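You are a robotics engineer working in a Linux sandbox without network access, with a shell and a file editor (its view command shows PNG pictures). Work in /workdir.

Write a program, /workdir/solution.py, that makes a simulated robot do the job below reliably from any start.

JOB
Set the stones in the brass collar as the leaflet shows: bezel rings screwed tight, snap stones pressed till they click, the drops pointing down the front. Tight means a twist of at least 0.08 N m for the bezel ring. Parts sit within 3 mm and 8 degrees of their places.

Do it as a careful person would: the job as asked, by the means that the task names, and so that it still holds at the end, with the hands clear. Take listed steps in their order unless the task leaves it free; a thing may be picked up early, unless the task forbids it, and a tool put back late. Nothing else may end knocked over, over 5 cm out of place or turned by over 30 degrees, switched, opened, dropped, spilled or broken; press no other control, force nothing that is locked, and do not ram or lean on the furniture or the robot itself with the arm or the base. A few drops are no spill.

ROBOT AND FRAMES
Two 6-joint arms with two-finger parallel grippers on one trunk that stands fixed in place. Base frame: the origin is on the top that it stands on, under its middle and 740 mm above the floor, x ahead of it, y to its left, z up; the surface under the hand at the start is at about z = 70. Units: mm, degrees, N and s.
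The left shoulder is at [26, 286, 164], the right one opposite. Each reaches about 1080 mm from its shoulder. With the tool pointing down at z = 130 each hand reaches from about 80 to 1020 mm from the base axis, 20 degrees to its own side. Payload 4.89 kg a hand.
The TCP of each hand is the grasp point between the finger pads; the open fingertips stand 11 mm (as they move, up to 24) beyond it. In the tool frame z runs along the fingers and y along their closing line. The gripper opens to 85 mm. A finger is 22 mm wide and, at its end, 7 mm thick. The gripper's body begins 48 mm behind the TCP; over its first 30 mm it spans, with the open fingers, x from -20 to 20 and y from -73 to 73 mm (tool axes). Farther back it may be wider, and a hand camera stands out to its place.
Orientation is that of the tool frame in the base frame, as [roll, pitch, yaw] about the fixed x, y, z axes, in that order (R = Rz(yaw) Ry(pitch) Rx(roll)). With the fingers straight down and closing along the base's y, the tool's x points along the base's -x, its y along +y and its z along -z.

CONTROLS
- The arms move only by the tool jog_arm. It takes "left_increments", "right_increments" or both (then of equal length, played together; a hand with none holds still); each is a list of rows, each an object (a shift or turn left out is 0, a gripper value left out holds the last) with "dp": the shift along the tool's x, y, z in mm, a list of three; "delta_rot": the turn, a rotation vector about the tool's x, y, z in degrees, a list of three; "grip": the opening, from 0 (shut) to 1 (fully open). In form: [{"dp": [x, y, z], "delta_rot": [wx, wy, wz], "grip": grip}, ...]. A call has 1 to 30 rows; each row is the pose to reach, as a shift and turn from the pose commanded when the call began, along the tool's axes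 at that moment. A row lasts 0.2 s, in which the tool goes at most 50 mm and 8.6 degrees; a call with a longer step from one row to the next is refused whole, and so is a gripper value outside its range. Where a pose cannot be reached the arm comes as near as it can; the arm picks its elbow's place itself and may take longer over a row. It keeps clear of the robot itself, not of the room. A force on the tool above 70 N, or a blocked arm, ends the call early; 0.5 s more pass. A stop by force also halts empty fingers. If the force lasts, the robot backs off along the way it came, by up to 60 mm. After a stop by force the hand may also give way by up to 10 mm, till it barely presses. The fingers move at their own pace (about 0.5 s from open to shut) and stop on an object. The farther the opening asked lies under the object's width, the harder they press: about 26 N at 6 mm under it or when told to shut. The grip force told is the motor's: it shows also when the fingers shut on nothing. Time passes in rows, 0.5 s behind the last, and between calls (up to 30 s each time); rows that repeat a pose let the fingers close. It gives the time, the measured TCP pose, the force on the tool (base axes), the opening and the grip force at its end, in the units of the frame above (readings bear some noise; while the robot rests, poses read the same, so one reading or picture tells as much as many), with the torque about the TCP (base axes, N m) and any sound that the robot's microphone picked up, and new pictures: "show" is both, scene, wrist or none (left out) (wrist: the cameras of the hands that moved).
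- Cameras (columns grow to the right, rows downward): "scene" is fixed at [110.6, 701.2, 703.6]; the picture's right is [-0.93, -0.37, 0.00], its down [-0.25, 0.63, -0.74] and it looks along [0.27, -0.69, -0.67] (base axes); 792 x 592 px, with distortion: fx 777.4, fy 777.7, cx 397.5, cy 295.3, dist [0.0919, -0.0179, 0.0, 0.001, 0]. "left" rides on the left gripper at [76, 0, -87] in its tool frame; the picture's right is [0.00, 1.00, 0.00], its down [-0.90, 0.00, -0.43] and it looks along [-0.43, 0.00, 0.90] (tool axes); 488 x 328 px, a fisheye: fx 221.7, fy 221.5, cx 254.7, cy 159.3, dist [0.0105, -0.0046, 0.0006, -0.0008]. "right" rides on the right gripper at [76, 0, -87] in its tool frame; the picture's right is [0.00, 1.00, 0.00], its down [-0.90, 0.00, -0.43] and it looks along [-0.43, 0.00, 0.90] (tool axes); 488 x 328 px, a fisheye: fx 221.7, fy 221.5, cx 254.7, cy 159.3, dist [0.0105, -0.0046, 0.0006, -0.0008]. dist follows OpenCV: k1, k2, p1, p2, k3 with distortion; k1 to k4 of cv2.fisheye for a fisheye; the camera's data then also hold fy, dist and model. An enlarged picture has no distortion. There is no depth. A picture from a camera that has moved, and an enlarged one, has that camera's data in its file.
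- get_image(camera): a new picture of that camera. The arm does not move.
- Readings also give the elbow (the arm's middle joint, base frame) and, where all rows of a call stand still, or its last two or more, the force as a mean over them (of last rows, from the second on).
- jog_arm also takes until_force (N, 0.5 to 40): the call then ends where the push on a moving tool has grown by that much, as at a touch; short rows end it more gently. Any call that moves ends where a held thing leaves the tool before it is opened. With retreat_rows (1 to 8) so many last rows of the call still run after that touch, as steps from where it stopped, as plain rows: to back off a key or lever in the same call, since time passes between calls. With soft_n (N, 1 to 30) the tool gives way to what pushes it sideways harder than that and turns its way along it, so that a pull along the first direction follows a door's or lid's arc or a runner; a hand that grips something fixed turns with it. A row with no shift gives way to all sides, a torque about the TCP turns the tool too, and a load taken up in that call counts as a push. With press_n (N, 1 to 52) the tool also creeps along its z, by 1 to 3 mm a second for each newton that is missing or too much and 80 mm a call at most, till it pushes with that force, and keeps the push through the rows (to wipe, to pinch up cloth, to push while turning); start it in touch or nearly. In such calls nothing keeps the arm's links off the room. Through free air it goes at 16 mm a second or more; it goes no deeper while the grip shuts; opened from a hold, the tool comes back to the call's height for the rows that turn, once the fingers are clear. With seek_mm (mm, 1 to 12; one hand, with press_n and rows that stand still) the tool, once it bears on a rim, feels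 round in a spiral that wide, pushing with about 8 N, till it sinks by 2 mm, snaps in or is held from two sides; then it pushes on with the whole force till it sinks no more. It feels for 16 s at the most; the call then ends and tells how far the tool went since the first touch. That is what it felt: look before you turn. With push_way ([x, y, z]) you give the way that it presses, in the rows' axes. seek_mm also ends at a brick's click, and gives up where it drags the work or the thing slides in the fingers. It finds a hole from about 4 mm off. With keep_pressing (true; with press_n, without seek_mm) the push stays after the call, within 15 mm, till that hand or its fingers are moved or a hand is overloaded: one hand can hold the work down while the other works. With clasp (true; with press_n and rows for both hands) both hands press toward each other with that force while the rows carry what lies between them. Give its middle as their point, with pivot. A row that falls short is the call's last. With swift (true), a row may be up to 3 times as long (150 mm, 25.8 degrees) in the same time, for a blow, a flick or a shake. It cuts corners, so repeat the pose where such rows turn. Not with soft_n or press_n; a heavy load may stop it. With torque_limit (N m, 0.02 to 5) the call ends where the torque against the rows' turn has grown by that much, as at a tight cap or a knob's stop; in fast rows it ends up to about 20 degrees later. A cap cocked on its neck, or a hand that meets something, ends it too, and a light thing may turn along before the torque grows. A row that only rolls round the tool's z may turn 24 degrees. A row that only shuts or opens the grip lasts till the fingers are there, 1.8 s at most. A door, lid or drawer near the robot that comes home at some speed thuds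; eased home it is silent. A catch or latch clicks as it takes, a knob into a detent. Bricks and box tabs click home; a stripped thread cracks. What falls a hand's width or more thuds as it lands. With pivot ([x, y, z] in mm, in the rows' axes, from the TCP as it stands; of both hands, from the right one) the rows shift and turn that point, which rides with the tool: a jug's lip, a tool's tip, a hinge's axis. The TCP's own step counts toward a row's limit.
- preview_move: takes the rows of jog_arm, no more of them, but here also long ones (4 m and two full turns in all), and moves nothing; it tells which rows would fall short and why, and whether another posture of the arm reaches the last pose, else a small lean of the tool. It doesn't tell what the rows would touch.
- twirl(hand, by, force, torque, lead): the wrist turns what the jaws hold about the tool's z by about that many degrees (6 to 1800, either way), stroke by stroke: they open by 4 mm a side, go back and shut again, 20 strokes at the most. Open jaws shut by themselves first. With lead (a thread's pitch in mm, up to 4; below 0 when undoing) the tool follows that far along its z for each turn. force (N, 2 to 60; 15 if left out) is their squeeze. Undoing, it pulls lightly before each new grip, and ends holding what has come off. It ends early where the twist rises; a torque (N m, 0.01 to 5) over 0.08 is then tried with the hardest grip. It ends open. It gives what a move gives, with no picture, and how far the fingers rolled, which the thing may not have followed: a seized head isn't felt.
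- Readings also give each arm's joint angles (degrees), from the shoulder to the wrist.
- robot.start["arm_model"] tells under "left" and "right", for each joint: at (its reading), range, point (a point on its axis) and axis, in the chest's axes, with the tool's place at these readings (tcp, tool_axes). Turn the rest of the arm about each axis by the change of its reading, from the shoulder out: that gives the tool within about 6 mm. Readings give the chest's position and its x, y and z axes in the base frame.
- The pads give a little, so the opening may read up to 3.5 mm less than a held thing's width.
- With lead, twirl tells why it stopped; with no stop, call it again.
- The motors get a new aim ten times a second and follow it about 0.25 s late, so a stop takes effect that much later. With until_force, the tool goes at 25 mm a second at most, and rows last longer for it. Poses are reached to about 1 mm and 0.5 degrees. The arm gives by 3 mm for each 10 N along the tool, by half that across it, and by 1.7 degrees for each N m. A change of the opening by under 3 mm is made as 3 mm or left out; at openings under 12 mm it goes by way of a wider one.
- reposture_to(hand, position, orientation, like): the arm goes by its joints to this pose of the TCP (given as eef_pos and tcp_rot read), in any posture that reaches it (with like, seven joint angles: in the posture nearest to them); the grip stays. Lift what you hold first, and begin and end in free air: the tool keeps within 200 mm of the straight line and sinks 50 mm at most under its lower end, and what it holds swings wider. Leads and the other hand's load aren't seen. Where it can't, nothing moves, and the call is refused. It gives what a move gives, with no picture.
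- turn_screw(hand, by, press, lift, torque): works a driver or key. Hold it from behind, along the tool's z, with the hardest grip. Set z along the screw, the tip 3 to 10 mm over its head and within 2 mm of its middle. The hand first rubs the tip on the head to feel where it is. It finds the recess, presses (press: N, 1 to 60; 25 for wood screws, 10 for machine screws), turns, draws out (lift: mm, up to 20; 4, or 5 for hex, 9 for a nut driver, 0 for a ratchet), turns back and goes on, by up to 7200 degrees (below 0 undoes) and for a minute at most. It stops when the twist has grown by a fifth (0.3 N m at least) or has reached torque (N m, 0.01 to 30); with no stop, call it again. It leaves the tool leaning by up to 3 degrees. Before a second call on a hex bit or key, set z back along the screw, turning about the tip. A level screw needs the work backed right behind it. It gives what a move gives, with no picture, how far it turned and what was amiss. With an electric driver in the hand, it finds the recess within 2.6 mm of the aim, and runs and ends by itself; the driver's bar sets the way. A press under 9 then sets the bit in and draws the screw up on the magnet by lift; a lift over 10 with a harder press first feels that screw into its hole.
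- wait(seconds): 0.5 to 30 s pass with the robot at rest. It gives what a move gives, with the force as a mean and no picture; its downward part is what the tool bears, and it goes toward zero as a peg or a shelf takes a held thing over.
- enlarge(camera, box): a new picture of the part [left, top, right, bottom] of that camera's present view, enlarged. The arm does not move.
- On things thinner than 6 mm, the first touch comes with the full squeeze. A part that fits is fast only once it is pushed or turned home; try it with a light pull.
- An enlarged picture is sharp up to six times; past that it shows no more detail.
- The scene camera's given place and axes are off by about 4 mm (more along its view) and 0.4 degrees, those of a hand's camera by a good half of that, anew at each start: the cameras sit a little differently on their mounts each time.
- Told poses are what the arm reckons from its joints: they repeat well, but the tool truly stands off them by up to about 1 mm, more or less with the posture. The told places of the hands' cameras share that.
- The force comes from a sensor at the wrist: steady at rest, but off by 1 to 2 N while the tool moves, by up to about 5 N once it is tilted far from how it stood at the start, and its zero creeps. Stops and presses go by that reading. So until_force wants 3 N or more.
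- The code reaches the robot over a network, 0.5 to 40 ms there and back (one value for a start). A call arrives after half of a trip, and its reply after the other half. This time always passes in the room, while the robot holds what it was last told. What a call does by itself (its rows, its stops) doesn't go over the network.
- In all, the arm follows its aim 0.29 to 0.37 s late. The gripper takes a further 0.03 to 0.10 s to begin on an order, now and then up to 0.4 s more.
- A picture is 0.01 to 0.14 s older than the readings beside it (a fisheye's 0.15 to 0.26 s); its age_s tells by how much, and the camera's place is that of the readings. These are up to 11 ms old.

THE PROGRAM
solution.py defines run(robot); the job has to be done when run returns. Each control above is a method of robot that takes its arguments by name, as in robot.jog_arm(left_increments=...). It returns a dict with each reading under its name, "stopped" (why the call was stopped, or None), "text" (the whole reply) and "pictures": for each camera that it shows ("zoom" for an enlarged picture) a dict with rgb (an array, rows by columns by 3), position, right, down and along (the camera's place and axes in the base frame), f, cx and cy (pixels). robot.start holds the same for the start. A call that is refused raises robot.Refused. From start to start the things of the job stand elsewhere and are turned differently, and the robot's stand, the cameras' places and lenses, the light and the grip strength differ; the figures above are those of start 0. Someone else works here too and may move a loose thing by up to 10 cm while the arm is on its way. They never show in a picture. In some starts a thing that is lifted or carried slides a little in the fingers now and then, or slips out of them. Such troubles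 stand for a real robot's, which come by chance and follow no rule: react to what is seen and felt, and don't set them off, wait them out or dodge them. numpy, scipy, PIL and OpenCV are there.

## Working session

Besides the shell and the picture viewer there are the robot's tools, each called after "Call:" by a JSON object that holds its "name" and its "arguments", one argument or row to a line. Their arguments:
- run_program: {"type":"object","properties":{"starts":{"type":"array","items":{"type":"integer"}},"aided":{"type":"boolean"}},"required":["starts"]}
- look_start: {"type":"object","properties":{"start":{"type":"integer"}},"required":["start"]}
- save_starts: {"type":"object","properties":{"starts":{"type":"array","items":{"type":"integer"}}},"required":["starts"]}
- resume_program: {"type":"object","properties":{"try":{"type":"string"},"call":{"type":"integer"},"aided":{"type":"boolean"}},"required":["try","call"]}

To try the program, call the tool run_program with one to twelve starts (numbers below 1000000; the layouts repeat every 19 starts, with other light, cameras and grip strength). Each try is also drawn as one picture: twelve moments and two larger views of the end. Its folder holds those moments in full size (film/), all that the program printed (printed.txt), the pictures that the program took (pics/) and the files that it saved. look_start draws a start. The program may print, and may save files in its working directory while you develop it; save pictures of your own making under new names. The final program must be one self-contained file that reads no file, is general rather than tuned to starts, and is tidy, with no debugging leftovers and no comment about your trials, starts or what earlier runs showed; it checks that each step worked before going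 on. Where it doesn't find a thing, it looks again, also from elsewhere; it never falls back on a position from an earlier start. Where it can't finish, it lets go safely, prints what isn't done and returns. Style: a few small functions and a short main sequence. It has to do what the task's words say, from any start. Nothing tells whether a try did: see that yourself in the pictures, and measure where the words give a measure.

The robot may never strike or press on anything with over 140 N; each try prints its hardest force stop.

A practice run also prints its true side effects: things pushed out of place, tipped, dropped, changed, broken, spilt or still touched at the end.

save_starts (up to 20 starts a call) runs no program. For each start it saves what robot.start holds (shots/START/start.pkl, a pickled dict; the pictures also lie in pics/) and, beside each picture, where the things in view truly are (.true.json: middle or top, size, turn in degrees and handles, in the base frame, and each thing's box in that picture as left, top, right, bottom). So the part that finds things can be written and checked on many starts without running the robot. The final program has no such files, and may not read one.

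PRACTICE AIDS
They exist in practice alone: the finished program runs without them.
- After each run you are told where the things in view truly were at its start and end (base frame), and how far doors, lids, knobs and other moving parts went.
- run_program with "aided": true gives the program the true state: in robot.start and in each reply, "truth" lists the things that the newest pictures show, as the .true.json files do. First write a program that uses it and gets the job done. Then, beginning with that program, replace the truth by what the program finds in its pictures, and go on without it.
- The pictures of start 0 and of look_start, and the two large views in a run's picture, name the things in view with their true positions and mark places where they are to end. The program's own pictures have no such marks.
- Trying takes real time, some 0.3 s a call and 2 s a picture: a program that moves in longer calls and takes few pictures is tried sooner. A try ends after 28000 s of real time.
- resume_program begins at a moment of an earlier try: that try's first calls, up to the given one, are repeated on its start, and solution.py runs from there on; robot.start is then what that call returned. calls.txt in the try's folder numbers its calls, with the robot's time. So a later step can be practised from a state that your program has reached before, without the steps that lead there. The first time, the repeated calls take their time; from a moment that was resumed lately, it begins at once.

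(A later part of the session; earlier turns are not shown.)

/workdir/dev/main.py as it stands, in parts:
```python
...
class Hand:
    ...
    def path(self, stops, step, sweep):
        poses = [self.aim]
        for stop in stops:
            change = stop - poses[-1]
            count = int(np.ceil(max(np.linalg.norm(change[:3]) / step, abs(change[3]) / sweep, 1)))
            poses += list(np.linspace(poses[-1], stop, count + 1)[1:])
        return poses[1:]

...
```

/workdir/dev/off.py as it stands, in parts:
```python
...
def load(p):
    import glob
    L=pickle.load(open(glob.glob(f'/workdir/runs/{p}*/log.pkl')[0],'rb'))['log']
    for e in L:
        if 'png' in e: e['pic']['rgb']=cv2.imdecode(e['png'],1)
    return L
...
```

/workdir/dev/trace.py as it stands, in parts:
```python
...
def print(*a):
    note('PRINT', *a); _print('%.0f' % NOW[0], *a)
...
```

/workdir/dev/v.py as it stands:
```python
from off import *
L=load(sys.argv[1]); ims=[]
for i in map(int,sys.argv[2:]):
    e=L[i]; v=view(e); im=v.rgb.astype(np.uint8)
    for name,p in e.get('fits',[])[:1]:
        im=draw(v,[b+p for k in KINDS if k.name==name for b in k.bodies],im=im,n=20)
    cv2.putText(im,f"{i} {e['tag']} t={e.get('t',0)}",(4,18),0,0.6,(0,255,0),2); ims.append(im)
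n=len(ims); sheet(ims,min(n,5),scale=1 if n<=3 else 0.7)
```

```bash
cd /workdir; cat > dev/starts.py <<'E'
import pickle,glob,os,numpy as np
np.set_printoptions(precision=0,suppress=True,linewidth=250)
for d in sorted(glob.glob('/workdir/shots/*'),key=lambda s:int(os.path.basename(s))):
    s=pickle.load(open(d+'/start.pkl','rb'))
    print(os.path.basename(d), int(os.path.basename(d))%19, *[f"{k[0]} {np.array(s[k+'_eef_pos'])} {np.array(s[k+'_tcp_rot'])} {np.array(s[k+'_joint angles'])}" for k in ('left','right')])
E
python dev/starts.py; cat shots/163/pics/000_scene.true.json | head -c 3000
```

```text
0 0 l [538. 160. 294.] [-180.    0.  180.] [14.  5.  0. 92. 98. 90. 14.] r [ 605. -410.  323.] [ 180.    0. -180.] [-13.   5.   0.  88.  93.  90. -13.]
1 1 l [522. 205. 350.] [180.   0. 180.] [10.  0.  0. 90. 90. 90. 10.] r [ 505. -246.  281.] [180.   0. 180.] [  5.  -4.   0. 103. 100.  90.   5.]
2 2 l [535. 170. 273.] [-180.    0.  180.] [ 13.   5.   0.  96. 101.  90.  13.] r [ 592. -362.  345.] [-180.    0.  180.] [-8.  4.  0. 87. 90. 90. -8.]
3 3 l [630. 231. 312.] [180.   0. 180.] [ 6. 13.  0. 81. 94. 90.  6.] r [ 598. -277.  308.] [-180.    0.  180.] [ 1.  7.  0. 88. 95. 90.  1.]
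4 4 l [545. 132. 303.] [180.   0. 180.] [17.  8.  0. 88. 96. 90. 17.] r [ 614. -332.  331.] [-180.    0.  180.] [-5.  7.  0. 85. 92. 90. -5.]
5 5 l [480. 397. 306.] [180.  -0. 180.] [-16. -12.   0. 107.  94.  90. -16.] r [560. -39. 257.] [-180.    0.  180.] [ 25.  18.   0.  83. 100.  90.  25.]
6 6 l [514. 493. 305.] [ 180.    0. -180.] [-26.  -7.   0. 102.  96.  90. -26.] r [389.  -6. 363.] [ 180.    0. -180.] [37.  3.  0. 85. 88. 90. 37.]
7 7 l [626. 234. 262.] [180.   0. 180.] [  5.  13.   0.  88. 101.  90.   5.] r [ 569. -245.  339.] [180.   0. 180.] [ 4.  4.  0. 87. 91. 90.  4.]
8 8 l [570. 199. 287.] [-180.   -0.  180.] [10.  7.  0. 91. 98. 90.  9.] r [ 668. -367.  306.] [-180.    0.  180.] [-8. 14.  0. 80. 94. 90. -8.]
9 9 l [554. 390. 312.] [ 180.    0. -180.] [-12.  -2.   0.  97.  95.  90. -12.] r [617. -92. 272.] [-180.    0.  180.] [19. 20.  0. 78. 97. 90. 19.]
10 10 l [525. 198. 320.] [ 180.    0. -180.] [10.  1.  0. 93. 94. 90. 10.] r [ 571. -256.  294.] [ 180.    0. -180.] [ 3.  4.  0. 93. 98. 90.  3.]
11 11 l [474.  34. 274.] [-180.    0. -180.] [ 29.   9.   0.  91. 100.  90.  29.] r [ 560. -476.  361.] [-180.    0.  180.] [-22.  -1.   0.  89.  88.  90. -22.]
12 12 l [612. 335. 312.] [180.   0. 180.] [-5.  7.  0. 88. 95. 90. -5.] r [ 544. -137.  315.] [-180.    0. -180.] [16.  7.  0. 87. 94. 90. 16.]
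13 13 l [547. 125. 315.] [-180.    0. -180.] [18.  8.  0. 86. 94. 90. 18.] r [ 481. -290.  278.] [-180.   -0. -180.] [ -0.  -9.   0. 108.  99.  90.  -0.]
14 14 l [541. 151. 286.] [180.   0. 180.] [15.  6.  0. 92. 99. 90. 15.] r [ 542. -298.  288.] [-180.    0. -180.] [ -1.  -1.   0. 100.  99.  90.  -2.]
15 15 l [475.  14. 268.] [-180.    0. -180.] [ 31.  11.   0.  90. 101.  90.  31.] r [ 497. -392.  276.] [-180.    0.  180.] [-14. -10.   0. 109. 100.  90. -14.]
16 16 l [533. 173. 273.] [-180.    0.  180.] [ 13.   4.   0.  96. 101.  90.  13.] r [ 503. -342.  279.] [ 180.    0. -180.] [ -7.  -8.   0. 107.  99.  90.  -7.]
17 17 l [527. 478. 292.] [-180.    0.  180.] [-24.  -5.   0. 103.  98.  90. -24.] r [552. -97. 289.] [180.   0. 180.] [20. 12.  0. 86. 97. 90. 20.]
18 18 l [534. 172. 338.] [-180.   -0. -180.] [13.  4.  0. 88. 91. 90. 13.] r [ 507. -242.  346.] [-180.    0.  180.] [ 6. -4.  0. 94. 90. 90.  6.]
163 11 l [630.  94. 306.] [-180.    0.  180.] [18. 21.  0. 71. 92. 90. 18.] r [ 580. -442.  278.] [ 180.    0. -180.] [-17.   2.   0.  98. 100.  90. -17.]
164 12 l [552. 353. 263.] [180.   0. 180.] [ -8.  -1.   0. 103. 102.  90.  -8.] r [ 546. -129.  258.] [-180.    0.  180.] [ 17.   9.   0.  93. 102.  90.  17.]
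165 13 l [542. 147. 262.] [-180.    0. -180.] [ 16.   7.   0.  95. 102.  90.  16.] r [ 568. -346.  303.] [-180.    0.  180.] [-7.  1.  0. 96. 96. 90. -7.]
166 14 l [530. 183. 323.] [180.  -0. 180.] [12.  2.  0. 91. 93. 90. 12.] r [ 636. -392.  313.] [-180.    0.  180.] [-11.   9.   0.  85.  94.  90. -11.]
167 15 l [609.  77. 297.] [-180.    0. -180.] [20. 20.  0. 74. 94. 90. 20.] r [ 508. -334.  253.] [-180.    0.  180.] [ -6.  -6.   0. 110. 104.  90.  -6.]
168 16 l [548. 119. 350.] [180.   0. 180.] [18.  9.  0. 80. 89. 90. 18.] r [ 489. -365.  266.] [ 180.    0. -180.] [-11. -10.   0. 111. 101.  90. -11.]
169 17 l [577. 444. 302.] [180.   0. 180.] [-18.   1.   0.  95.  96.  90. -18.] r [ 549. -117.  313.] [180.   0. 180.] [18.  9.  0. 85. 94. 90. 18.]
170 18 l [591. 204. 259.] [-180.    0.  180.] [  9.  10.   0.  92. 102.  90.   8.] r [ 502. -250.  362.] [180.   0. 180.] [ 5. -5.  0. 93. 88. 90.  5.]
171 0 l [527. 193. 267.] [-180.    0. -180.] [ 11.   2.   0.  99. 102.  90.  11.] r [ 541. -313.  337.] [-180.    0.  180.] [-3. -2.  0. 94. 91. 90. -3.]
172 1 l [528. 188. 353.] [180.   0. 180.] [11.  2.  0. 87. 89. 90. 11.] r [ 520. -213.  264.] [180.   0. 180.] [  9.   0.   0. 102. 102.  90.   9.]
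173 2 l [510. 234. 325.] [180.   0. 180.] [ 6. -3.  0. 96. 93. 90.  6.] r [ 587. -270.  317.] [-180.    0.  180.] [ 2.  6.  0. 89. 94. 90.  2.]
174 3 l [594. 194. 284.] [-180.    0. -180.] [10. 10.  0. 88. 98. 90. 10.] r [ 490. -274.  347.] [-180.    0.  180.] [ 2. -8.  0. 97. 89. 90.  2.]
175 4 l [537. 161. 259.] [-180.    0.  180.] [ 14.   6.   0.  97. 103.  90.  14.] r [ 574. -329.  306.] [ 180.    0. -180.] [-5.  2.  0. 94. 96. 90. -5.]
176 5 l [601. 395. 256.] [-180.    0. -180.] [-12.   6.   0.  97. 103.  90. -12.] r [ 544. -135.  335.] [-180.    0.  180.] [17.  7.  0. 84. 91. 90. 17.]
177 6 l [580. 415. 292.] [-180.    0.  180.] [-14.   2.   0.  96.  98.  90. -14.] r [558. -58. 327.] [ 180.    0. -180.] [24. 15.  0. 76. 91. 90. 24.]
178 7 l [583. 157. 338.] [180.   0. 180.] [13. 10.  0. 80. 90. 90. 14.] r [ 578. -312.  279.] [180.   0. 180.] [ -3.   4.   0.  96. 100.  90.  -3.]
179 8 l [551. 107. 324.] [180.   0. 180.] [19. 10.  0. 82. 92. 90. 19.] r [ 508. -237.  324.] [180.   0. 180.] [ 6. -4.  0. 97. 93. 90.  6.]
180 9 l [514. 468. 350.] [ 180.    0. -180.] [-23.  -8.   0.  97.  89.  90. -23.] r [560. -30. 263.] [180.   0. 180.] [26. 18.  0. 81. 99. 90. 26.]
181 10 l [530. 185. 322.] [-180.   -0.  180.] [12.  2.  0. 91. 94. 90. 12.] r [ 631. -316.  346.] [-180.    0.  180.] [-3. 10.  0. 79. 89. 90. -3.]
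182 11 l [474.  21. 278.] [-180.    0.  180.] [30. 10.  0. 90. 99. 90. 30.] r [ 194. -770.  258.] [-180.    0.  180.] [-90. -19.   0. 118. 100.  90. -90.]
{"time_s": 0.0, "things": [{"name": "turquoise stone", "centre": [152.0, 134.0, 12.0], "size": [23.0, 23.0, 15.0], "yaw": -103.0, "tilt": 0, "foot_top_z": [4.0, 19.0], "box": [260, 277, 273, 288]}, {"name": "lapis stone", "centre": [228.0, 219.0, 12.0], "size": [23.0, 23.0, 15.0], "yaw": -103.0, "tilt": 0, "foot_top_z": [4.0, 19.0], "box": [277, 244, 289, 254]}, {"name": "turquoise stone", "centre": [164.0, 183.0, 12.0], "size": [23.0, 23.0, 15.0], "yaw": -103.0, "tilt": 0, "foot_top_z": [4.0, 19.0], "box": [255, 262, 267, 274]}, {"name": "bezel ring", "centre": [284.0, 211.0, 11.0], "size": [33.0, 33.0, 14.0], "yaw": -103.0, "tilt": 0, "foot_top_z": [4.0, 18.0], "box": [301, 235, 317, 250]}, {"name": "bezel ring", "centre": [272.0, 158.0, 11.0], "size": [33.0, 33.0, 14.0], "yaw": -103.0, "tilt": 0, "foot_top_z": [4.0, 18.0], "box": [308, 250, 319, 264]}, {"name": "bezel ring", "centre": [259.0, 104.0, 11.0], "size": [33.0, 33.0, 14.0], "yaw": -103.0, "tilt": 0, "foot_top_z": [4.0, 18.0], "box": [315, 266, 320, 279]}, {"name": "pink drop snap stone", "centre": [218.0, -319.0, 10.0], "size": [17.0, 24.0, 12.0], "yaw": -102.0, "tilt": 0, "foot_top_z": [4.0, 16.0], "box": [425, 408, 438, 420]}, {"name": "pink drop snap stone", "centre": [208.0, -367.0, 10.0], "size": [17.0, 24.0, 12.0], "yaw": -102.0, "tilt": 0, "foot_top_z": [4.0, 16.0], "box": [436, 431, 451, 443]}, {"name": "red snap stone", "centre": [201.0, -417.0, 10.0], "size": [17.0, 17.0, 12.0], "yaw": -102.0, "tilt": 0, "foot_top_z": [4.0, 16.0], "box": [454, 454, 466, 467]}, {"name": "red snap stone", "centre": [305.0, -337.0, 10.0], "size": [17.0, 17.0, 12.0],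 "yaw": -102.0, "tilt": 0, "foot_top_z": [4.0, 16.0], "box": [477, 395, 488, 406]}, {"name": "pearl snap stone", "centre": [295.0, -386.0, 10.0], "size": [14.0, 14.0, 12.0], "yaw": -102.0, "tilt": 0, "foot_top_z": [4.0, 16.0], "box": [491, 417, 501, 427]}, {"name": "pearl snap stone", "centre": [284.0, -435.0, 10.0], "size": [14.0, 14.0, 12.0], "yaw": -102.0, "tilt": 0, "foot_top_z": [4.0, 16.0], "box": [507, 440, 517, 451]}, {"name": "leaflet", "centre": [542.0, -100.0, 203.0], "size": [420.0, 193.0, 265.0], "yaw": -90.0, "tilt": 0, "foot_top_z": [70.0, 335.0], "box": [402, 150, 640, 330]}, {"name": "leaflet", "centre": [773.0, -100.0, 203.0], "size": [420.0, 193.0, 265.0], "yaw": 90.0, "tilt": 0, "foot_top_z": [70.0, 335.0], "box": [521, 56, 719, 285]}, {"name": "setting tray", "centre": [251.0, -377.0, 5.0], "size": [170.0, 180.0, 9.0], "yaw": -102.0, "tilt": 0, "foot_top_z": [0.0, 9.0], "box": [422, 379, 549, 492]}]}
```

View /workdir/shots/163/pics/000_scene.png

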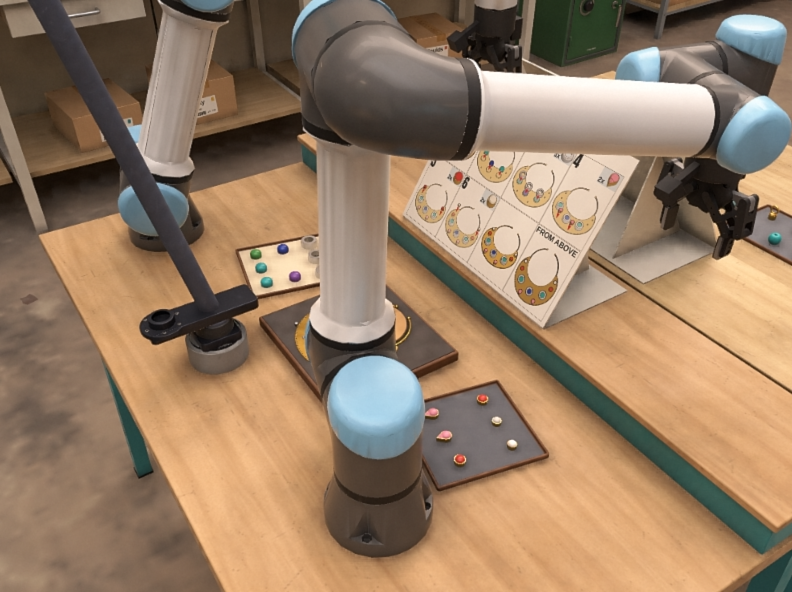

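```bash
cd /workdir; grep -H -E "PRINT" runs/0{1,2}*/trace.txt | grep -v "Not done" | cut -c1-220 | tail -70; python - <<'E'
import json,glob
for n in range(19):
    T=json.load(open(f'/workdir/shots/{n}/pics/000_scene.true.json'))['things']
    print(n,[(t['centre'],t['size'],t['yaw']) for t in T if t['name']=='leaflet'][:1])
E
```

```text
runs/017_start0/trace.txt:1111.7 PRINT right pink drop: the fingers did not close on it
runs/017_start0/trace.txt:1253.1 PRINT right pink drop: none is to be seen within reach
runs/017_start0/trace.txt:1373.8 PRINT right pink drop: none is to be seen within reach
runs/017_start0/trace.txt:1382.0 PRINT Stopped: giving up on the right pink drop
runs/018_start114/trace.txt: 588.1 PRINT left red stone: the fingers did not close on it
runs/018_start116/trace.txt: 276.7 PRINT left bezel ring: the hand did not get where it was sent
runs/018_start116/trace.txt: 612.5 PRINT left red stone: the hand did not get where it was sent
runs/018_start116/trace.txt: 632.0 PRINT left red stone: the hand did not get where it was sent
runs/018_start117/trace.txt:  81.2 PRINT middle lapis stone: the hand did not get where it was sent
runs/018_start117/trace.txt: 363.8 PRINT right bezel ring: the hand did not get where it was sent
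runs/018_start117/trace.txt: 698.9 PRINT right red stone: none is to be seen within reach
runs/018_start117/trace.txt: 763.3 PRINT right red stone: none is to be seen within reach
runs/018_start117/trace.txt: 825.1 PRINT right red stone: none is to be seen within reach
runs/018_start117/trace.txt: 887.3 PRINT right red stone: none is to be seen within reach
runs/018_start117/trace.txt: 950.5 PRINT right red stone: none is to be seen within reach
runs/018_start117/trace.txt:1013.0 PRINT right red stone: none is to be seen within reach
runs/018_start117/trace.txt:1075.3 PRINT right red stone: none is to be seen within reach
runs/018_start117/trace.txt:1076.7 PRINT Stopped: giving up on the right red stone
runs/018_start120/trace.txt: 570.8 PRINT right pink drop: the hand did not get where it was sent
runs/022_start140/trace.txt: 114.8 PRINT middle lapis stone: stopped in row 4 (left hand): the held thing left the tool; the commanded pose is now the measured one
runs/022_start140/trace.txt: 193.2 PRINT middle lapis stone: none is to be seen within reach
runs/022_start140/trace.txt: 273.2 PRINT middle lapis stone: none is to be seen within reach
runs/022_start140/trace.txt: 479.1 PRINT middle bezel ring: its stone is no longer in the cup
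runs/022_start140/trace.txt: 534.3 PRINT middle bezel ring: its stone is no longer in the cup
runs/022_start140/trace.txt: 595.8 PRINT middle bezel ring: its stone is no longer in the cup
runs/022_start140/trace.txt: 660.6 PRINT middle bezel ring: its stone is no longer in the cup
runs/022_start140/trace.txt: 727.2 PRINT middle bezel ring: its stone is no longer in the cup
runs/022_start140/trace.txt: 739.7 PRINT Stopped: giving up on the middle lapis stone
runs/022_start143/trace.txt: 631.2 PRINT left pink drop: it does not lie on its seat
runs/022_start143/trace.txt: 770.3 PRINT right pink drop: it points the wrong way in the fingers
runs/022_start144/trace.txt:  17.5 PRINT Stopped: the collar is not to be seen
runs/022_start145/trace.txt: 698.5 PRINT left red stone: the hand did not get where it was sent
runs/022_start147/trace.txt: 254.5 PRINT middle bezel ring: stopped in row 3 (left hand): the held thing left the tool; the commanded pose is now the measured one
runs/022_start147/trace.txt: 892.5 PRINT left pearl: the hand did not get where it was sent
runs/022_start147/trace.txt: 921.4 PRINT left pearl: the hand did not get where it was sent
runs/022_start149/trace.txt: 495.8 PRINT right bezel ring: the fingers did not close on it
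runs/022_start150/trace.txt: 590.2 PRINT right bezel ring: it does not get tight
runs/022_start150/trace.txt: 604.6 PRINT right bezel ring: the fingers did not close on it
runs/022_start150/trace.txt: 793.1 PRINT right bezel ring: it does not get tight
runs/022_start151/trace.txt: 564.4 PRINT left pink drop: the hand did not get where it was sent
runs/022_start151/trace.txt: 700.2 PRINT right pink drop: it does not lie on its seat
runs/022_start151/trace.txt: 800.2 PRINT right pink drop: it does not lie on its seat
runs/022_start151/trace.txt: 841.5 PRINT right pink drop: stopped in row 8 (right hand): the force on the tool changed by as much as was asked; the commanded pose now lies on the row's line, as far along as the tool got
runs/022_start151/trace.txt: 883.0 PRINT right pink drop: stopped in row 8 (right hand): the force on the tool changed by as much as was asked; the commanded pose now lies on the row's line, as far along as the tool got
runs/022_start151/trace.txt: 924.6 PRINT right pink drop: stopped in row 8 (right hand): the force on the tool changed by as much as was asked; the commanded pose now lies on the row's line, as far along as the tool got
runs/022_start151/trace.txt: 966.3 PRINT right pink drop: stopped in row 8 (right hand): the force on the tool changed by as much as was asked; the commanded pose now lies on the row's line, as far along as the tool got
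runs/022_start151/trace.txt:1007.8 PRINT right pink drop: stopped in row 8 (right hand): the force on the tool changed by as much as was asked; the commanded pose now lies on the row's line, as far along as the tool got
runs/022_start151/trace.txt:1048.8 PRINT right pink drop: stopped in row 8 (right hand): the force on the tool changed by as much as was asked; the commanded pose now lies on the row's line, as far along as the tool got
runs/022_start151/trace.txt:1051.3 PRINT Stopped: giving up on the right pink drop
runs/024_start141/trace.txt: 152.5 PRINT neck ['52.0(F1.5 g0.0)', '52.4(F1.9 g14.0)', '52.4(F1.7 g16.8)', '52.3(F1.6 g22.8)', '51.9(F1.2 g28.0)', '51.4(F1.3 g32.8)', '50.4(F1.9 g40.8)', '49.4(F1.8 g48.8)']
runs/024_start141/trace.txt: 189.2 PRINT cup rim ['52.0(F1.7 g23.2)', '51.9(F1.2 g23.2)', '51.8(F1.2 g23.2)'] cup floor 51.0(F1.4 g0.0)
runs/024_start141/trace.txt: 207.9 PRINT stud 51.8(F1.4 g0.0) plate 48.0(F1.5 g0.0)
runs/024_start141/trace.txt: 334.1 PRINT lapis stone ['29.4>29.4 g22.4 F1.3', '31.7>31.7 g22.4 F1.3', '32.2>31.2 g22.4 F1.4', '32.5>32.6 g22.4 F1.7', '33.5>33.5 g22.4 F1.1', '35.8>42.6 g0.0 F21.7', '36.0>42.3 g0.0 F20.3'
runs/024_start141/trace.txt: 460.6 PRINT bezel ring ['31.0>32.6 g32.8 F7.4 T', '31.8>32.4 g32.8 F4.9', '32.5>32.6 g32.8 F1.9', '34.0>34.0 g32.8 F1.2', '34.9>34.9 g32.8 F1.5', '35.7>41.4 g0.0 F18.8', '37.1>41.1 g0.0 F14.6
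runs/024_start141/trace.txt: 576.6 PRINT red stone ['28.6>28.6 g16.8 F2.1', '30.0>30.2 g16.8 F1.7', '30.9>30.9 g16.8 F1.3', '31.8>31.8 g16.8 F1.4', '33.1>33.1 g16.8 F0.7', '33.6>39.6 g0.0 F6.3']
runs/025_start144/trace.txt: 481.4 PRINT right bezel ring: it has slid in the fingers
runs/025_start152/trace.txt: 899.8 PRINT left pearl: it does not lie on its seat
runs/025_start158/trace.txt: 699.9 PRINT right pink drop: the fingers did not close on it
runs/025_start159/trace.txt: 215.1 PRINT right turquoise stone: stopped in row 13 (left hand): the held thing left the tool; the commanded pose is now the measured one
runs/025_start159/trace.txt: 248.5 PRINT right turquoise stone: the fingers did not close on it
runs/025_start159/trace.txt: 329.0 PRINT right turquoise stone: it does not go into its seat
runs/025_start159/trace.txt: 477.1 PRINT right turquoise stone: none is to be seen within reach
runs/025_start159/trace.txt: 590.0 PRINT right turquoise stone: none is to be seen within reach
runs/025_start159/trace.txt: 716.7 PRINT right turquoise stone: none is to be seen within reach
runs/025_start159/trace.txt: 829.4 PRINT right turquoise stone: none is to be seen within reach
runs/025_start159/trace.txt: 957.1 PRINT right turquoise stone: none is to be seen within reach
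runs/025_start159/trace.txt:1080.4 PRINT right turquoise stone: none is to be seen within reach
runs/025_start159/trace.txt:1206.3 PRINT right turquoise stone: none is to be seen within reach
runs/025_start159/trace.txt:1209.3 PRINT Stopped: giving up on the right turquoise stone
runs/025_start163/trace.txt:  25.9 PRINT Stopped: the collar is not to be seen
0 [([638.0, -45.0, 203.0], [420.0, 193.0, 265.0], -89.0)]
1 [([632.0, -59.0, 203.0], [420.0, 193.0, 265.0], -90.0)]
2 [([633.0, -122.0, 203.0], [420.0, 193.0, 265.0], -90.0)]
3 [([634.0, -22.0, 203.0], [420.0, 193.0, 265.0], -90.0)]
4 [([640.0, -51.0, 203.0], [420.0, 193.0, 265.0], -90.0)]
5 [([635.0, 48.0, 203.0], [420.0, 193.0, 265.0], -91.0)]
6 [([642.0, 50.0, 203.0], [420.0, 193.0, 265.0], -90.0)]
7 [([635.0, -46.0, 203.0], [420.0, 193.0, 265.0], -90.0)]
8 [([633.0, 4.0, 203.0], [420.0, 193.0, 265.0], -91.0)]
9 [([637.0, 97.0, 203.0], [420.0, 193.0, 265.0], -90.0)]
10 [([638.0, -11.0, 203.0], [420.0, 193.0, 265.0], -91.0)]
11 [([542.0, -100.0, 203.0], [420.0, 193.0, 265.0], -90.0)]
12 [([642.0, 0.0, 203.0], [420.0, 193.0, 265.0], -90.0)]
13 [([637.0, -134.0, 203.0], [420.0, 193.0, 265.0], -89.0)]
14 [([642.0, -50.0, 203.0], [420.0, 193.0, 265.0], -90.0)]
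15 [([642.0, -100.0, 203.0], [420.0, 193.0, 265.0], -90.0)]
16 [([633.0, -84.0, 203.0], [420.0, 193.0, 265.0], -90.0)]
17 [([638.0, 59.0, 203.0], [420.0, 193.0, 265.0], -91.0)]
18 [([642.0, -50.0, 203.0], [420.0, 193.0, 265.0], -90.0)]
```

```bash
cd /workdir; grep -n -B14 -A40 "left the" runs/025_start159/trace.txt | cut -c1-260 | head -120
```

```text
69- 196.6    part #42 measure turquoise stone [319.94 173.04   0.  ] d [1.94 1.04] votes 0.95 col 1.00  
70- 196.6    part #43 measure turquoise stone [321.05 171.7    0.  ] d [ 1.12 -1.34] votes 0.86 col 1.00  
71- 196.6    part #42 measure turquoise stone [312.82 165.07  21.  ] d [-5.18 -6.93] votes 0.50 col 1.00  
72- 196.6    part #43 measure turquoise stone [309.35 173.19  21.  ] d [-3.48  8.12] votes 0.42 col 0.88  
73- 196.6    part #42 measure turquoise stone [311.88 163.63  24.  ] d [-6.12 -8.37] votes 0.46 col 1.00  
74- 196.6    part #43 measure turquoise stone [306.7  171.17  24.  ] d [-5.18  7.54] votes 0.40 col 1.00  
75- 196.6    part #42 measure turquoise stone [311.56 162.37  25.4 ] d [-6.44 -9.63] votes 0.43 col 1.00  
76- 196.6    part #43 measure turquoise stone [305.93 170.97  25.4 ] d [-5.64  8.6 ] votes 0.37 col 1.00  
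77- 196.6    part #42 measure turquoise stone [313.32 164.44  28.  ] d [-4.68 -7.56] votes 0.43 col 0.62  
78- 196.6    part #43 measure turquoise stone [309.24 172.06  28.  ] d [-4.08  7.62] votes 0.32 col 0.50  NONE
79- 196.6 measure [319.08 171.77   4.  ]
80- 199.8    l grip<close_on<pick_up<w [317.5 172.3  76.2] yaw 0.0 gap 30.0 F [0.1, 0.1, 0.0]  off 0.6
81- 210.1    l grip<close_on<pick_up<w [319.  171.9  31.5] yaw 0.0 gap 22.4 F [-0.3, 0.6, 2.7]  off 1.2
82- 211.8 pick_up [-0.03 -0.   27.5 ]
83: 215.1    l move<go<lower_onto<set_part [ 301.3 -105.9   76.3] yaw 0.0 gap 0.0 F [-0.3, 0.6, -0.1] stopped in row 13 (left hand): the held thing left the tool; the commanded pose is now the measured one 
84: 215.1 PRINT right turquoise stone: stopped in row 13 (left hand): the held thing left the tool; the commanded pose is now the measured one
85- 216.4    l grip<let_go<put_aside<fill_seats [ 301.3 -105.9   76.2] yaw 0.0 gap 30.0 F [-0.3, 0.4, -0.1]  off 0.1
86- 217.9 locate (True, 'left', array([310.32, -49.57,   0.17]), 44)
87- 217.9    part #45 seated turquoise stone [ 267.1  -105.21   24.  ] d [-0.49  0.94] votes 1.22 col 0.00  NONE
88- 222.5    peaks #46 turquoise stone [([270.0, 6.0], 1.22, 1.0), ([302.0, -162.0], 0.93, 1.0)]
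89- 231.9 choose_grip ('right', (np.int64(0), np.int64(0)))
90- 233.8    r grip<measure<w<fetch [ 300.  -280.5  330.1] yaw 0.0 gap 32.0 F [-0.2, 0.8, 0.2]  off 0.5
91- 238.9    part #47 measure turquoise stone [ 306.23 -158.09    4.  ] d [4.23 3.91] votes 0.51 col 1.00  
92- 238.9    part #48 measure turquoise stone [ 311.71 -151.45    4.  ] d [5.48 6.64] votes 0.42 col 0.71  
93- 238.9    part #47 measure turquoise stone [ 307.76 -159.57    0.  ] d [5.76 2.43] votes 0.46 col 1.00  
94- 238.9    part #48 measure turquoise stone [ 313.84 -151.37    0.  ] d [6.08 8.2 ] votes 0.43 col 0.75  
95- 238.9    part #47 measure turquoise stone [ 299.75 -153.27   21.  ] d [-2.25  8.73] votes 0.72 col 1.00  
96- 238.9    part #48 measure turquoise stone [ 301.55 -151.13   21.  ] d [1.8  2.14] votes 0.55 col 0.58  
97- 238.9    part #47 measure turquoise stone [ 298.89 -152.55   24.  ] d [-3.11  9.45] votes 0.66 col 1.00  
98- 238.9    part #48 measure turquoise stone [ 300.07 -150.93   24.  ] d [1.18 1.62] votes 0.66 col 0.54  
99- 238.9    part #47 measure turquoise stone [ 298.76 -152.14   25.4 ] d [-3.24  9.86] votes 0.66 col 1.00  
100- 238.9    part #48 measure turquoise stone [ 299.36 -150.94   25.4 ] d [0.6 1.2] votes 0.64 col 0.54  
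101- 238.9    part #47 measure turquoise stone [ 297.86 -151.56   28.  ] d [-4.14 10.44] votes 0.66 col 1.00  
102- 238.9    part #48 measure turquoise stone [ 297.28 -151.74   28.  ] d [-0.58 -0.18] votes 0.58 col 0.58  
103- 238.9 measure [ 297.28 -151.74   28.  ]
104- 242.1    r grip<close_on<pick_up<w [ 302.6 -161.6   75.7] yaw 0.0 gap 32.0 F [-0.2, 0.5, 0.6]  off 0.8
105- 247.0    r grip<close_on<pick_up<w [ 297.5 -151.9   54.9] yaw 0.0 gap 15.2 F [-0.2, 0.4, 0.7]  off 0.3
106- 248.5    r grip<close_on<pick_up<w [ 297.5 -151.9   54.9] yaw 0.0 gap 32.0 F [0.0, 0.6, 0.8]  off 0.3
107- 248.5 PRINT right turquoise stone: the fingers did not close on it
108- 249.8    r grip<let_go<put_aside<fill_seats [ 297.5 -151.9   54.8] yaw 0.0 gap 29.2 F [-0.1, 0.5, 0.5]  off 0.4
109- 252.8 locate (True, 'right', array([310.05, -49.85,   0.  ]), 49)
110- 252.8    part #50 seated turquoise stone [ 266.53 -105.33   24.  ] d [-0.63  0.97] votes 0.98 col 0.00  NONE
111- 257.8    peaks #51 turquoise stone [([304.0, -146.0], 0.72, 0.92)]
112- 257.8 choose_grip ('right', (np.int64(45), np.int64(0)))
113- 260.8    r grip<measure<w<fetch [ 300.  -280.1  329.7] yaw 0.0 gap 32.0 F [-0.3, 0.8, -0.1]  off 0.3
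114- 265.9    part #52 measure turquoise stone [ 312.59 -157.84    4.  ] d [  8.59 -11.84] votes 0.47 col 0.88  
115- 265.9    part #53 measure turquoise stone [ 310.5  -149.54    4.  ] d [-2.1  8.3] votes 0.17 col 1.00  NONE
116- 265.9    part #52 measure turquoise stone [ 314.39 -157.88    0.  ] d [ 10.39 -11.88] votes 0.48 col 0.96  
117- 265.9    part #53 measure turquoise stone [ 317.89 -165.7     0.  ] d [ 3.5  -7.82] votes 0.17 col 0.00  NONE
118- 265.9    part #52 measure turquoise stone [ 302.87 -156.22   21.  ] d [ -1.13 -10.22] votes 0.55 col 0.83  
119- 265.9    part #53 measure turquoise stone [ 302.23 -152.78   21.  ] d [-0.64  3.44] votes 0.45 col 1.00  
120- 265.9    part #52 measure turquoise stone [ 301.52 -156.04   24.  ] d [ -2.48 -10.04] votes 0.54 col 0.83  
121- 265.9    part #53 measure turquoise stone [ 301.25 -154.34   24.  ] d [-0.28  1.7 ] votes 0.48 col 1.00  
122- 265.9    part #52 measure turquoise stone [ 300.85 -155.94   25.4 ] d [-3.15 -9.94] votes 0.51 col 0.83  
123- 265.9    part #53 measure turquoise stone [ 300.81 -154.86   25.4 ] d [-0.04  1.08] votes 0.46 col 1.00  
124- 265.9    part #52 measure turquoise stone [ 299.55 -155.81   28.  ] d [-4.45 -9.81] votes 0.46 col 0.75  
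```

```bash
cd /workdir; grep -H -E "left the tool" runs/*/trace.txt | grep -v PRINT | cut -c1-200; grep -l "left the tool" runs/*/printed.txt; python dev/v.py 025_start159 46 47 48 52 53 55 56 57 58 59; grep -n -B22 -A12 "PRINT" runs/025_start152/trace.txt | cut -c1-220; grep -n -B8 -A3 "PRINT" runs/025_start144/trace.txt | cut -c1-220
```

```text
runs/018_start117/trace.txt:  81.2    l move<go<lower_onto<set_part [248.3 -50.5  75.5] yaw -0.3 gap 0.0 F [0.3, 0.7, -0.7] stopped in row 2 (left hand): the held thing left the tool; the commanded po
runs/022_start140/trace.txt: 114.8    l move<go<pick_up<w [403.7 248.1  76.2] yaw 0.0 gap 0.0 F [0.3, 0.4, 0.0] stopped in row 4 (left hand): the held thing left the tool; the commanded pose is now th
runs/022_start147/trace.txt: 254.5    l move<go<pick_up<w [339.  280.5  63.3] yaw 0.0 gap 0.0 F [-0.3, 0.2, -0.4] stopped in row 3 (left hand): the held thing left the tool; the commanded pose is now 
runs/025_start159/trace.txt: 215.1    l move<go<lower_onto<set_part [ 301.3 -105.9   76.3] yaw 0.0 gap 0.0 F [-0.3, 0.6, -0.1] stopped in row 13 (left hand): the held thing left the tool; the commande
runs/022_start140/printed.txt
runs/022_start147/printed.txt
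runs/025_start159/printed.txt
319- 865.6    part #102 measure pearl [ 302.83 -332.08    4.  ] d [-0.2  -0.08] votes 1.19 col 1.00  
320- 865.6    part #101 measure pearl [ 303.98 -333.44    0.  ] d [ 1.98 -1.44] votes 1.01 col 1.00  
321- 865.6    part #102 measure pearl [ 304.7  -332.08    0.  ] d [0.72 1.36] votes 0.99 col 1.00  
322- 865.6    part #101 measure pearl [ 298.89 -325.2    21.  ] d [-3.11  6.8 ] votes 0.87 col 0.92  
323- 865.6    part #102 measure pearl [ 293.75 -332.41   21.  ] d [-5.14 -7.2 ] votes 0.80 col 1.00  
324- 865.6    part #101 measure pearl [ 297.86 -323.85   24.  ] d [-4.14  8.15] votes 0.79 col 1.00  
325- 865.6    part #102 measure pearl [ 292.16 -331.59   24.  ] d [-5.7  -7.74] votes 0.69 col 0.96  
326- 865.6    part #101 measure pearl [ 297.5  -323.27   25.4 ] d [-4.5   8.73] votes 0.76 col 1.00  
327- 865.6    part #102 measure pearl [ 291.28 -331.63   25.4 ] d [-6.22 -8.36] votes 0.64 col 0.96  
328- 865.6    part #101 measure pearl [ 296.73 -322.23   28.  ] d [-5.27  9.77] votes 0.69 col 1.00  
329- 865.6    part #102 measure pearl [ 290.57 -330.83   28.  ] d [-6.16 -8.6 ] votes 0.52 col 0.83  NONE
330- 865.6 measure [ 302.83 -332.08    4.  ]
331- 869.1    r grip<close_on<pick_up<w [ 302.2 -332.5   75.6] yaw 0.0 gap 22.8 F [0.5, 1.1, -0.6]  off 0.7
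332- 880.1    r grip<close_on<pick_up<w [ 303.5 -332.1   29.8] yaw 0.0 gap 14.0 F [-0.2, 0.2, -0.9]  off 0.6
333- 881.7 pick_up [ 0.67  0.   25.8 ]
334- 885.4 locate (True, 'right', array([310.85, -49.47,  -1.33]), 103)
335- 885.4    part #104 check_hold pearl [331.57  -8.02  50.4 ] d [ 0.36 -0.99] votes 0.62 col 0.88  
336- 885.4 check_hold (array([-0.32,  0.38, 25.8 ]), np.int64(-90))
337- 897.3    r move<touch<touch<lower_onto [331.8  27.   49.8] yaw -91.1 gap 14.0 F [-0.3, -0.4, 0.2] stopped in row 10 (right hand): TOUCH 
338- 897.3    DEPTH pearl 24.0 xy [-0.46 -0.09]
339- 898.5    r grip<let_go<set_part<w [331.8  27.   49.7] yaw -91.1 gap 20.9 F [-0.1, 0.1, -0.4]  off 0.1
340- 899.8    part #105 seated pearl [329.72  27.46  25.3 ] d [-2.86  0.79] votes 0.83 col 1.00  
341: 899.8 PRINT left pearl: it does not lie on its seat
342- 902.2    r grip<let_go<put_aside<fill_seats [331.7  26.6  75.6] yaw -91.1 gap 20.9 F [0.0, 0.2, -1.2]  off 0.6
343- 905.5 locate (False, 'right', array([310.85, -49.47,  -1.33]), 106)
344- 905.5    part #107 seated bezel ring [249.   -49.45  25.6 ] d [-0.62 -1.4 ] votes 1.72 col 1.00  
345- 905.5    part #108 seated bezel ring [266.79   6.57  25.6 ] d [-2.49 -1.39] votes 1.50 col 1.00  
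346- 911.0 find_collar [309.33 -48.95   0.  ]
347- 914.5 locate (False, 'right', array([309.33, -48.95,   0.  ]), 110)
348- 914.5    part #111 seated bezel ring [249.12 -49.28  25.6 ] d [ 1.03 -0.33] votes 1.71 col 1.00  
349- 914.5    part #112 seated bezel ring [266.95   6.81  25.6 ] d [ 0.51 -0.69] votes 1.51 col 1.00  
350- 914.5    part #113 seated bezel ring [ 267.72 -105.09   25.6 ] d [1.29 0.31] votes 1.30 col 1.00  
351- 914.5    part #114 seated pearl [329.88  28.35  25.3 ] d [0.59 0.68] votes 1.05 col 1.00  
352- 921.8    r grip<press_home<set_part<w [337.3 -48.7 125.2] yaw 0.0 gap 0.0 F [-0.4, 0.6, 0.4]  off 0.3
353- 925.3    r move<touch<touch<press_home [330.   28.4  61.5] yaw -0.2 gap 0.0 F [0.2, -0.1, 0.6] stopped in row 8 (right hand): TOUCH 
163- 463.6    part #65 measure bezel ring [252.04  90.55  28.  ] d [ -7.96 -13.45] votes 0.44 col 0.83  NONE
164- 463.6 measure [259.49 103.94   4.  ]
165- 466.6    l grip<close_on<pick_up<w [261.3 104.1  75.9] yaw 0.1 gap 42.8 F [0.8, -0.7, 0.4]  off 1.3
166- 477.0    l grip<close_on<pick_up<w [259.4 103.6  32.8] yaw 0.0 gap 32.3 F [0.6, -0.3, 0.7]  off 0.7
167- 478.4 pick_up [-0.1  0.  28.8]
168- 481.4 locate (True, 'left', array([210.8 , -99.91,  -2.32]), 67)
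169- 481.4    part #68 seated turquoise stone [ 165.46 -154.75   24.  ] d [-0.19 -0.17] votes 0.96 col 1.00  
170- 481.4    part #69 check_hold bezel ring [ 198.76 -155.71   46.4 ] d [-1.89 -0.06] votes 0.76 col 1.00  
171: 481.4 PRINT right bezel ring: it has slid in the fingers
172- 490.7    l move<touch<touch<put_aside [ 272.4 -102.8   58.9] yaw -2.2 gap 31.9 F [1.1, -0.1, 0.3] stopped in row 19 (left hand): TOUCH 
173- 491.9    l grip<let_go<put_aside<fill_seats [ 272.4 -102.8   58.8] yaw -2.2 gap 39.7 F [0.8, -0.4, 0.5]  off 0.1
174- 494.3 locate (True, 'left', array([211.14, -99.92,  -2.33]), 70)
```

View /workdir/pics/a.png

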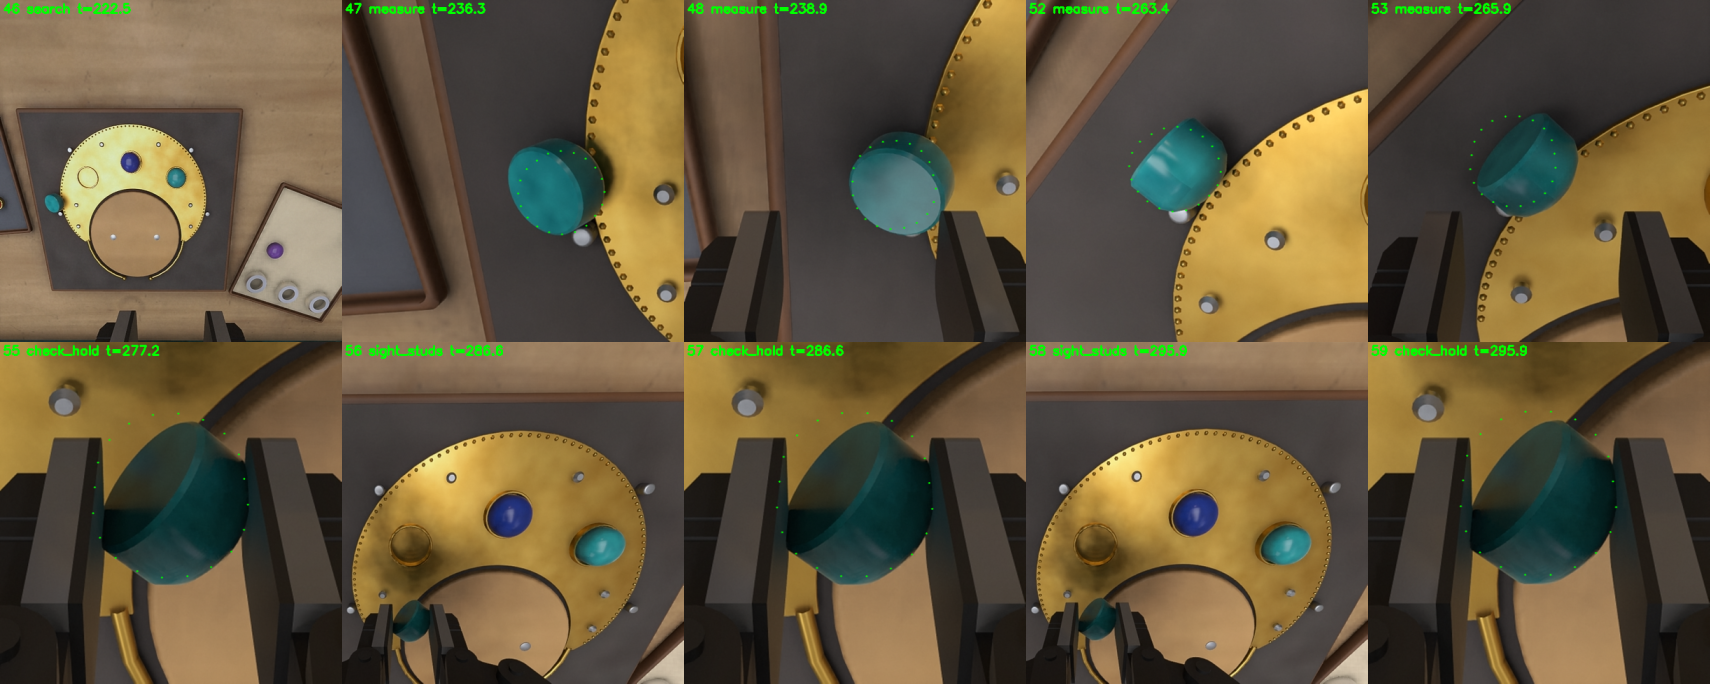

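```bash
cd /workdir; grep -A8 -E "left the tool" runs/022_start140/trace.txt | grep -v "part #" | cut -c1-200 | head -12;  grep -E "peaks|^ *[0-9.]+ measure" runs/022_start140/trace.txt | cut -c1-200 | head -30; echo; grep -A28 -E "left the tool" runs/022_start147/trace.txt | grep -v "part #" | cut -c1-200 | head -12; echo; grep -A28 -E "left the tool" runs/018_start117/trace.txt | grep -v "part #" | cut -c1-200 | head -12; grep -n "" runs/022_start140/calls.txt | sed -n 95,125p
```

```text
 114.8    l move<go<pick_up<w [403.7 248.1  76.2] yaw 0.0 gap 0.0 F [0.3, 0.4, 0.0] stopped in row 4 (left hand): the held thing left the tool; the commanded pose is now the measured one 
 114.8 PRINT middle lapis stone: stopped in row 4 (left hand): the held thing left the tool; the commanded pose is now the measured one
 116.1    l grip<let_go<put_aside<fill_seats [403.7 248.1  76.1] yaw 0.0 gap 30.0 F [0.1, 0.4, -0.4]  off 0.1
 118.6 locate (True, 'left', array([310.89, -50.15,   0.  ]), 30)
 124.0    peaks #32 lapis stone [([402.0, 252.0], 1.07, 1.0)]
 124.0 choose_grip ('left', (np.int64(-45), np.int64(0)))
 127.2    l grip<measure<w<fetch [299.5 279.7 329.8] yaw 0.0 gap 34.0 F [-0.4, -0.1, -1.2]  off 0.6
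  91.4    peaks #27 lapis stone [([402.0, 248.0], 1.26, 1.0)]
  99.9 measure [404.07 248.16   4.  ]
 124.0    peaks #32 lapis stone [([402.0, 252.0], 1.07, 1.0)]
 132.1 measure None
 136.8    peaks #35 lapis stone []
 147.4    peaks #36 lapis stone []
 157.6    peaks #37 lapis stone []
 161.5    peaks #38 lapis stone []
 165.7    peaks #39 lapis stone [([402.0, 254.0], 0.9, 1.0)]
 173.8 measure None
 185.4    peaks #42 lapis stone []
 188.9    peaks #43 lapis stone []
 193.2    peaks #44 lapis stone []
 204.9    peaks #47 lapis stone []
 215.4    peaks #48 lapis stone []
 219.5    peaks #49 lapis stone [([402.0, 252.0], 1.05, 1.0)]
 227.3 measure None
 238.6    peaks #52 lapis stone []
 242.6    peaks #53 lapis stone []
 246.2    peaks #54 lapis stone []
 257.0    peaks #55 lapis stone []
 260.6    peaks #56 lapis stone [([402.0, 254.0], 0.93, 1.0)]
 269.0 measure None
 273.2    peaks #59 lapis stone []
 285.5    peaks #62 lapis stone [([402.0, 252.0], 1.04, 1.0)]
 294.5 measure [401.88 250.24   4.  ]
 335.0    peaks #69 turquoise stone [([336.0, 218.0], 1.13, 1.0), ([318.0, 172.0], 1.13, 1.0)]
 342.9 measure [335.73 218.54   4.  ]
 377.1    peaks #76 turquoise stone [([318.0, 172.0], 1.18, 1.0)]
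 385.3 measure [319.73 171.5    4.  ]

 254.5    l move<go<pick_up<w [339.  280.5  63.3] yaw 0.0 gap 0.0 F [-0.3, 0.2, -0.4] stopped in row 3 (left hand): the held thing left the tool; the commanded pose is now the measured one 
 254.5 PRINT middle bezel ring: stopped in row 3 (left hand): the held thing left the tool; the commanded pose is now the measured one
 255.7    l grip<let_go<put_aside<fill_seats [339.  280.5  63.5] yaw 0.0 gap 40.0 F [-0.2, 0.2, -0.3]  off 0.2
 259.3 locate (True, 'left', array([310.2 , -49.88,   0.11]), 51)
 264.6    peaks #53 bezel ring [([306.0, 176.0], 1.38, 1.0), ([322.0, 228.0], 1.35, 1.0), ([338.0, 280.0], 1.3, 1.0)]
 264.6 choose_grip ('left', (np.int64(-45), np.int64(0)))
 267.9    l grip<measure<w<fetch [300.2 279.9 329.6] yaw 0.0 gap 44.0 F [-0.9, -0.1, -0.5]  off 0.5
 272.4 measure [339.91 281.13   4.  ]
 275.6    l grip<close_on<pick_up<w [338.  279.7  76. ] yaw -45.0 gap 44.0 F [-0.8, -0.7, 0.3]  off 0.3
 285.1    l grip<close_on<pick_up<w [340.2 280.9  34.3] yaw -45.0 gap 33.2 F [-1.0, 0.0, 0.4]  off 0.5
 286.5 pick_up [ 0.31 -0.   30.3 ]
 290.1 locate (True, 'left', array([310.27, -49.91,   0.13]), 56)

  81.2    l move<go<lower_onto<set_part [248.3 -50.5  75.5] yaw -0.3 gap 0.0 F [0.3, 0.7, -0.7] stopped in row 2 (left hand): the held thing left the tool; the commanded pose is now the measured one 
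  81.2 PRINT middle lapis stone: the hand did not get where it was sent
  82.5    l grip<let_go<put_aside<set_part [248.3 -50.5  75.5] yaw -0.3 gap 30.0 F [0.6, 0.6, -0.7]  off 0.0
  84.0 locate (True, 'left', array([310.09, -50.05,  -0.05]), 32)
  84.0 set_part DONE middle lapis stone

  85.5 locate (True, 'left', array([309.84, -50.13,  -0.08]), 34)
  88.8    peaks #35 turquoise stone [([322.0, 214.0], 1.22, 0.96), ([326.0, 164.0], 1.2, 0.96)]
  88.8 choose_grip ('left', (np.int64(0), np.float64(-0.07686690525767403)))
  93.3 choose_grip ('left', (np.int64(0), np.float64(-0.07686690525767403)))
95:95 114.8 s jog_arm
96:96 116.1 s jog_arm
97:97 118.6 s jog_arm
98:98 119.7 s wait
99:99 119.7 s enlarge
100:100 121.0 s wait
101:101 121.0 s enlarge
102:102 124.0 s jog_arm
103:103 125.1 s wait
104:104 125.1 s enlarge
105:105 125.8 s preview_move
106:106 127.2 s jog_arm
107:107 127.2 s preview_move
108:108 129.5 s jog_arm
109:109 130.6 s wait
110:110 130.6 s enlarge
111:111 132.1 s jog_arm
112:112 133.2 s wait
113:113 133.2 s enlarge
114:114 136.8 s jog_arm
115:115 137.8 s wait
116:116 137.8 s enlarge
117:117 140.8 s jog_arm
118:118 143.5 s jog_arm
119:119 146.2 s jog_arm
120:120 147.4 s jog_arm
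121:121 148.4 s wait
122:122 148.4 s enlarge
123:123 150.3 s jog_arm
124:124 153.0 s jog_arm
125:125 155.7 s jog_arm
```

```bash
cd /workdir; sed -n 84,97p runs/022_start140/calls.txt; grep -E "^ *(10|11)[0-9]\.[0-9] " runs/022_start140/trace.txt | cut -c1-200; cat dev/x2.py | head -40; grep -n -E " (20[5-9]|21[0-6])\.[0-9] s" runs/025_start159/calls.txt
```

```text
84 99.9 s jog_arm
85 101.0 s wait
86 101.0 s enlarge
87 103.0 s jog_arm
88 104.1 s jog_arm
89 107.2 s jog_arm
90 108.4 s jog_arm
91 109.5 s jog_arm
92 110.6 s jog_arm
93 111.7 s jog_arm
94 113.3 s jog_arm
95 114.8 s jog_arm
96 116.1 s jog_arm
97 118.6 s jog_arm
 103.0    l grip<close_on<pick_up<w [401.8 248.5  76.1] yaw 0.0 gap 34.0 F [0.1, -0.1, -0.8]  off 0.5
 113.3    l grip<close_on<pick_up<w [403.9 247.4  32.8] yaw 0.0 gap 22.3 F [0.2, 0.0, 0.6]  off 0.7
 114.8    l move<go<pick_up<w [403.7 248.1  76.2] yaw 0.0 gap 0.0 F [0.3, 0.4, 0.0] stopped in row 4 (left hand): the held thing left the tool; the commanded pose is now the measured one 
 114.8 PRINT middle lapis stone: stopped in row 4 (left hand): the held thing left the tool; the commanded pose is now the measured one
 116.1    l grip<let_go<put_aside<fill_seats [403.7 248.1  76.1] yaw 0.0 gap 30.0 F [0.1, 0.4, -0.4]  off 0.1
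 118.6 locate (True, 'left', array([310.89, -50.15,   0.  ]), 30)
 118.6    part #31 seated lapis stone [250.48 -50.23  24.  ] d [ 0.83 -0.08] votes 0.98 col 0.00  NONE

def _run(robot):
    b = Bench(robot)
    prepare(b)
    for hand, kinds, st in ((b.hands[0], (LAPIS, TURQUOISE, RING), (300, 280)), (b.hands[1], (DROP, RED, PEARL), (300, -280))):
        b.use(hand)
        hand.move((*st, SURVEY), 0)
        c = np.array([*st, 4.0]); v = hand.look(c, 200)
        for kind in kinds:
            for rough in v.peaks(kind, c)[:2 if kind is not LAPIS else 1]:
                hand.move((*st, SURVEY), 0)
                for j, (z, ahead, aside) in enumerate(((115, 25, 70), (76, 0, 0), (76, 70, 60), (76, 0, 0), (76, 0, 80), (76, 90, 0))):
                    p = beside(rough, 0, z, ahead, aside)
                    hand.move(p[:3], 0)
                    if np.linalg.norm(hand.at - p[:3]) > 3: continue
                    for k in range(2):
                        a0 = hand.at
                        if k: hand.read(robot.wait(seconds=0.5), hand.aim)
                        hand.look(rough + 14 * UP, 42)
                        LOG[-1].update(kind=kind.name, rough=rough, j=j, k=k, creep=hand.at - a0)
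174:174 205.3 s jog_arm
175:175 206.4 s jog_arm
176:176 207.5 s jog_arm
177:177 208.6 s jog_arm
178:178 210.1 s jog_arm
179:179 211.8 s jog_arm
180:180 215.1 s jog_arm
181:181 216.4 s jog_arm
```

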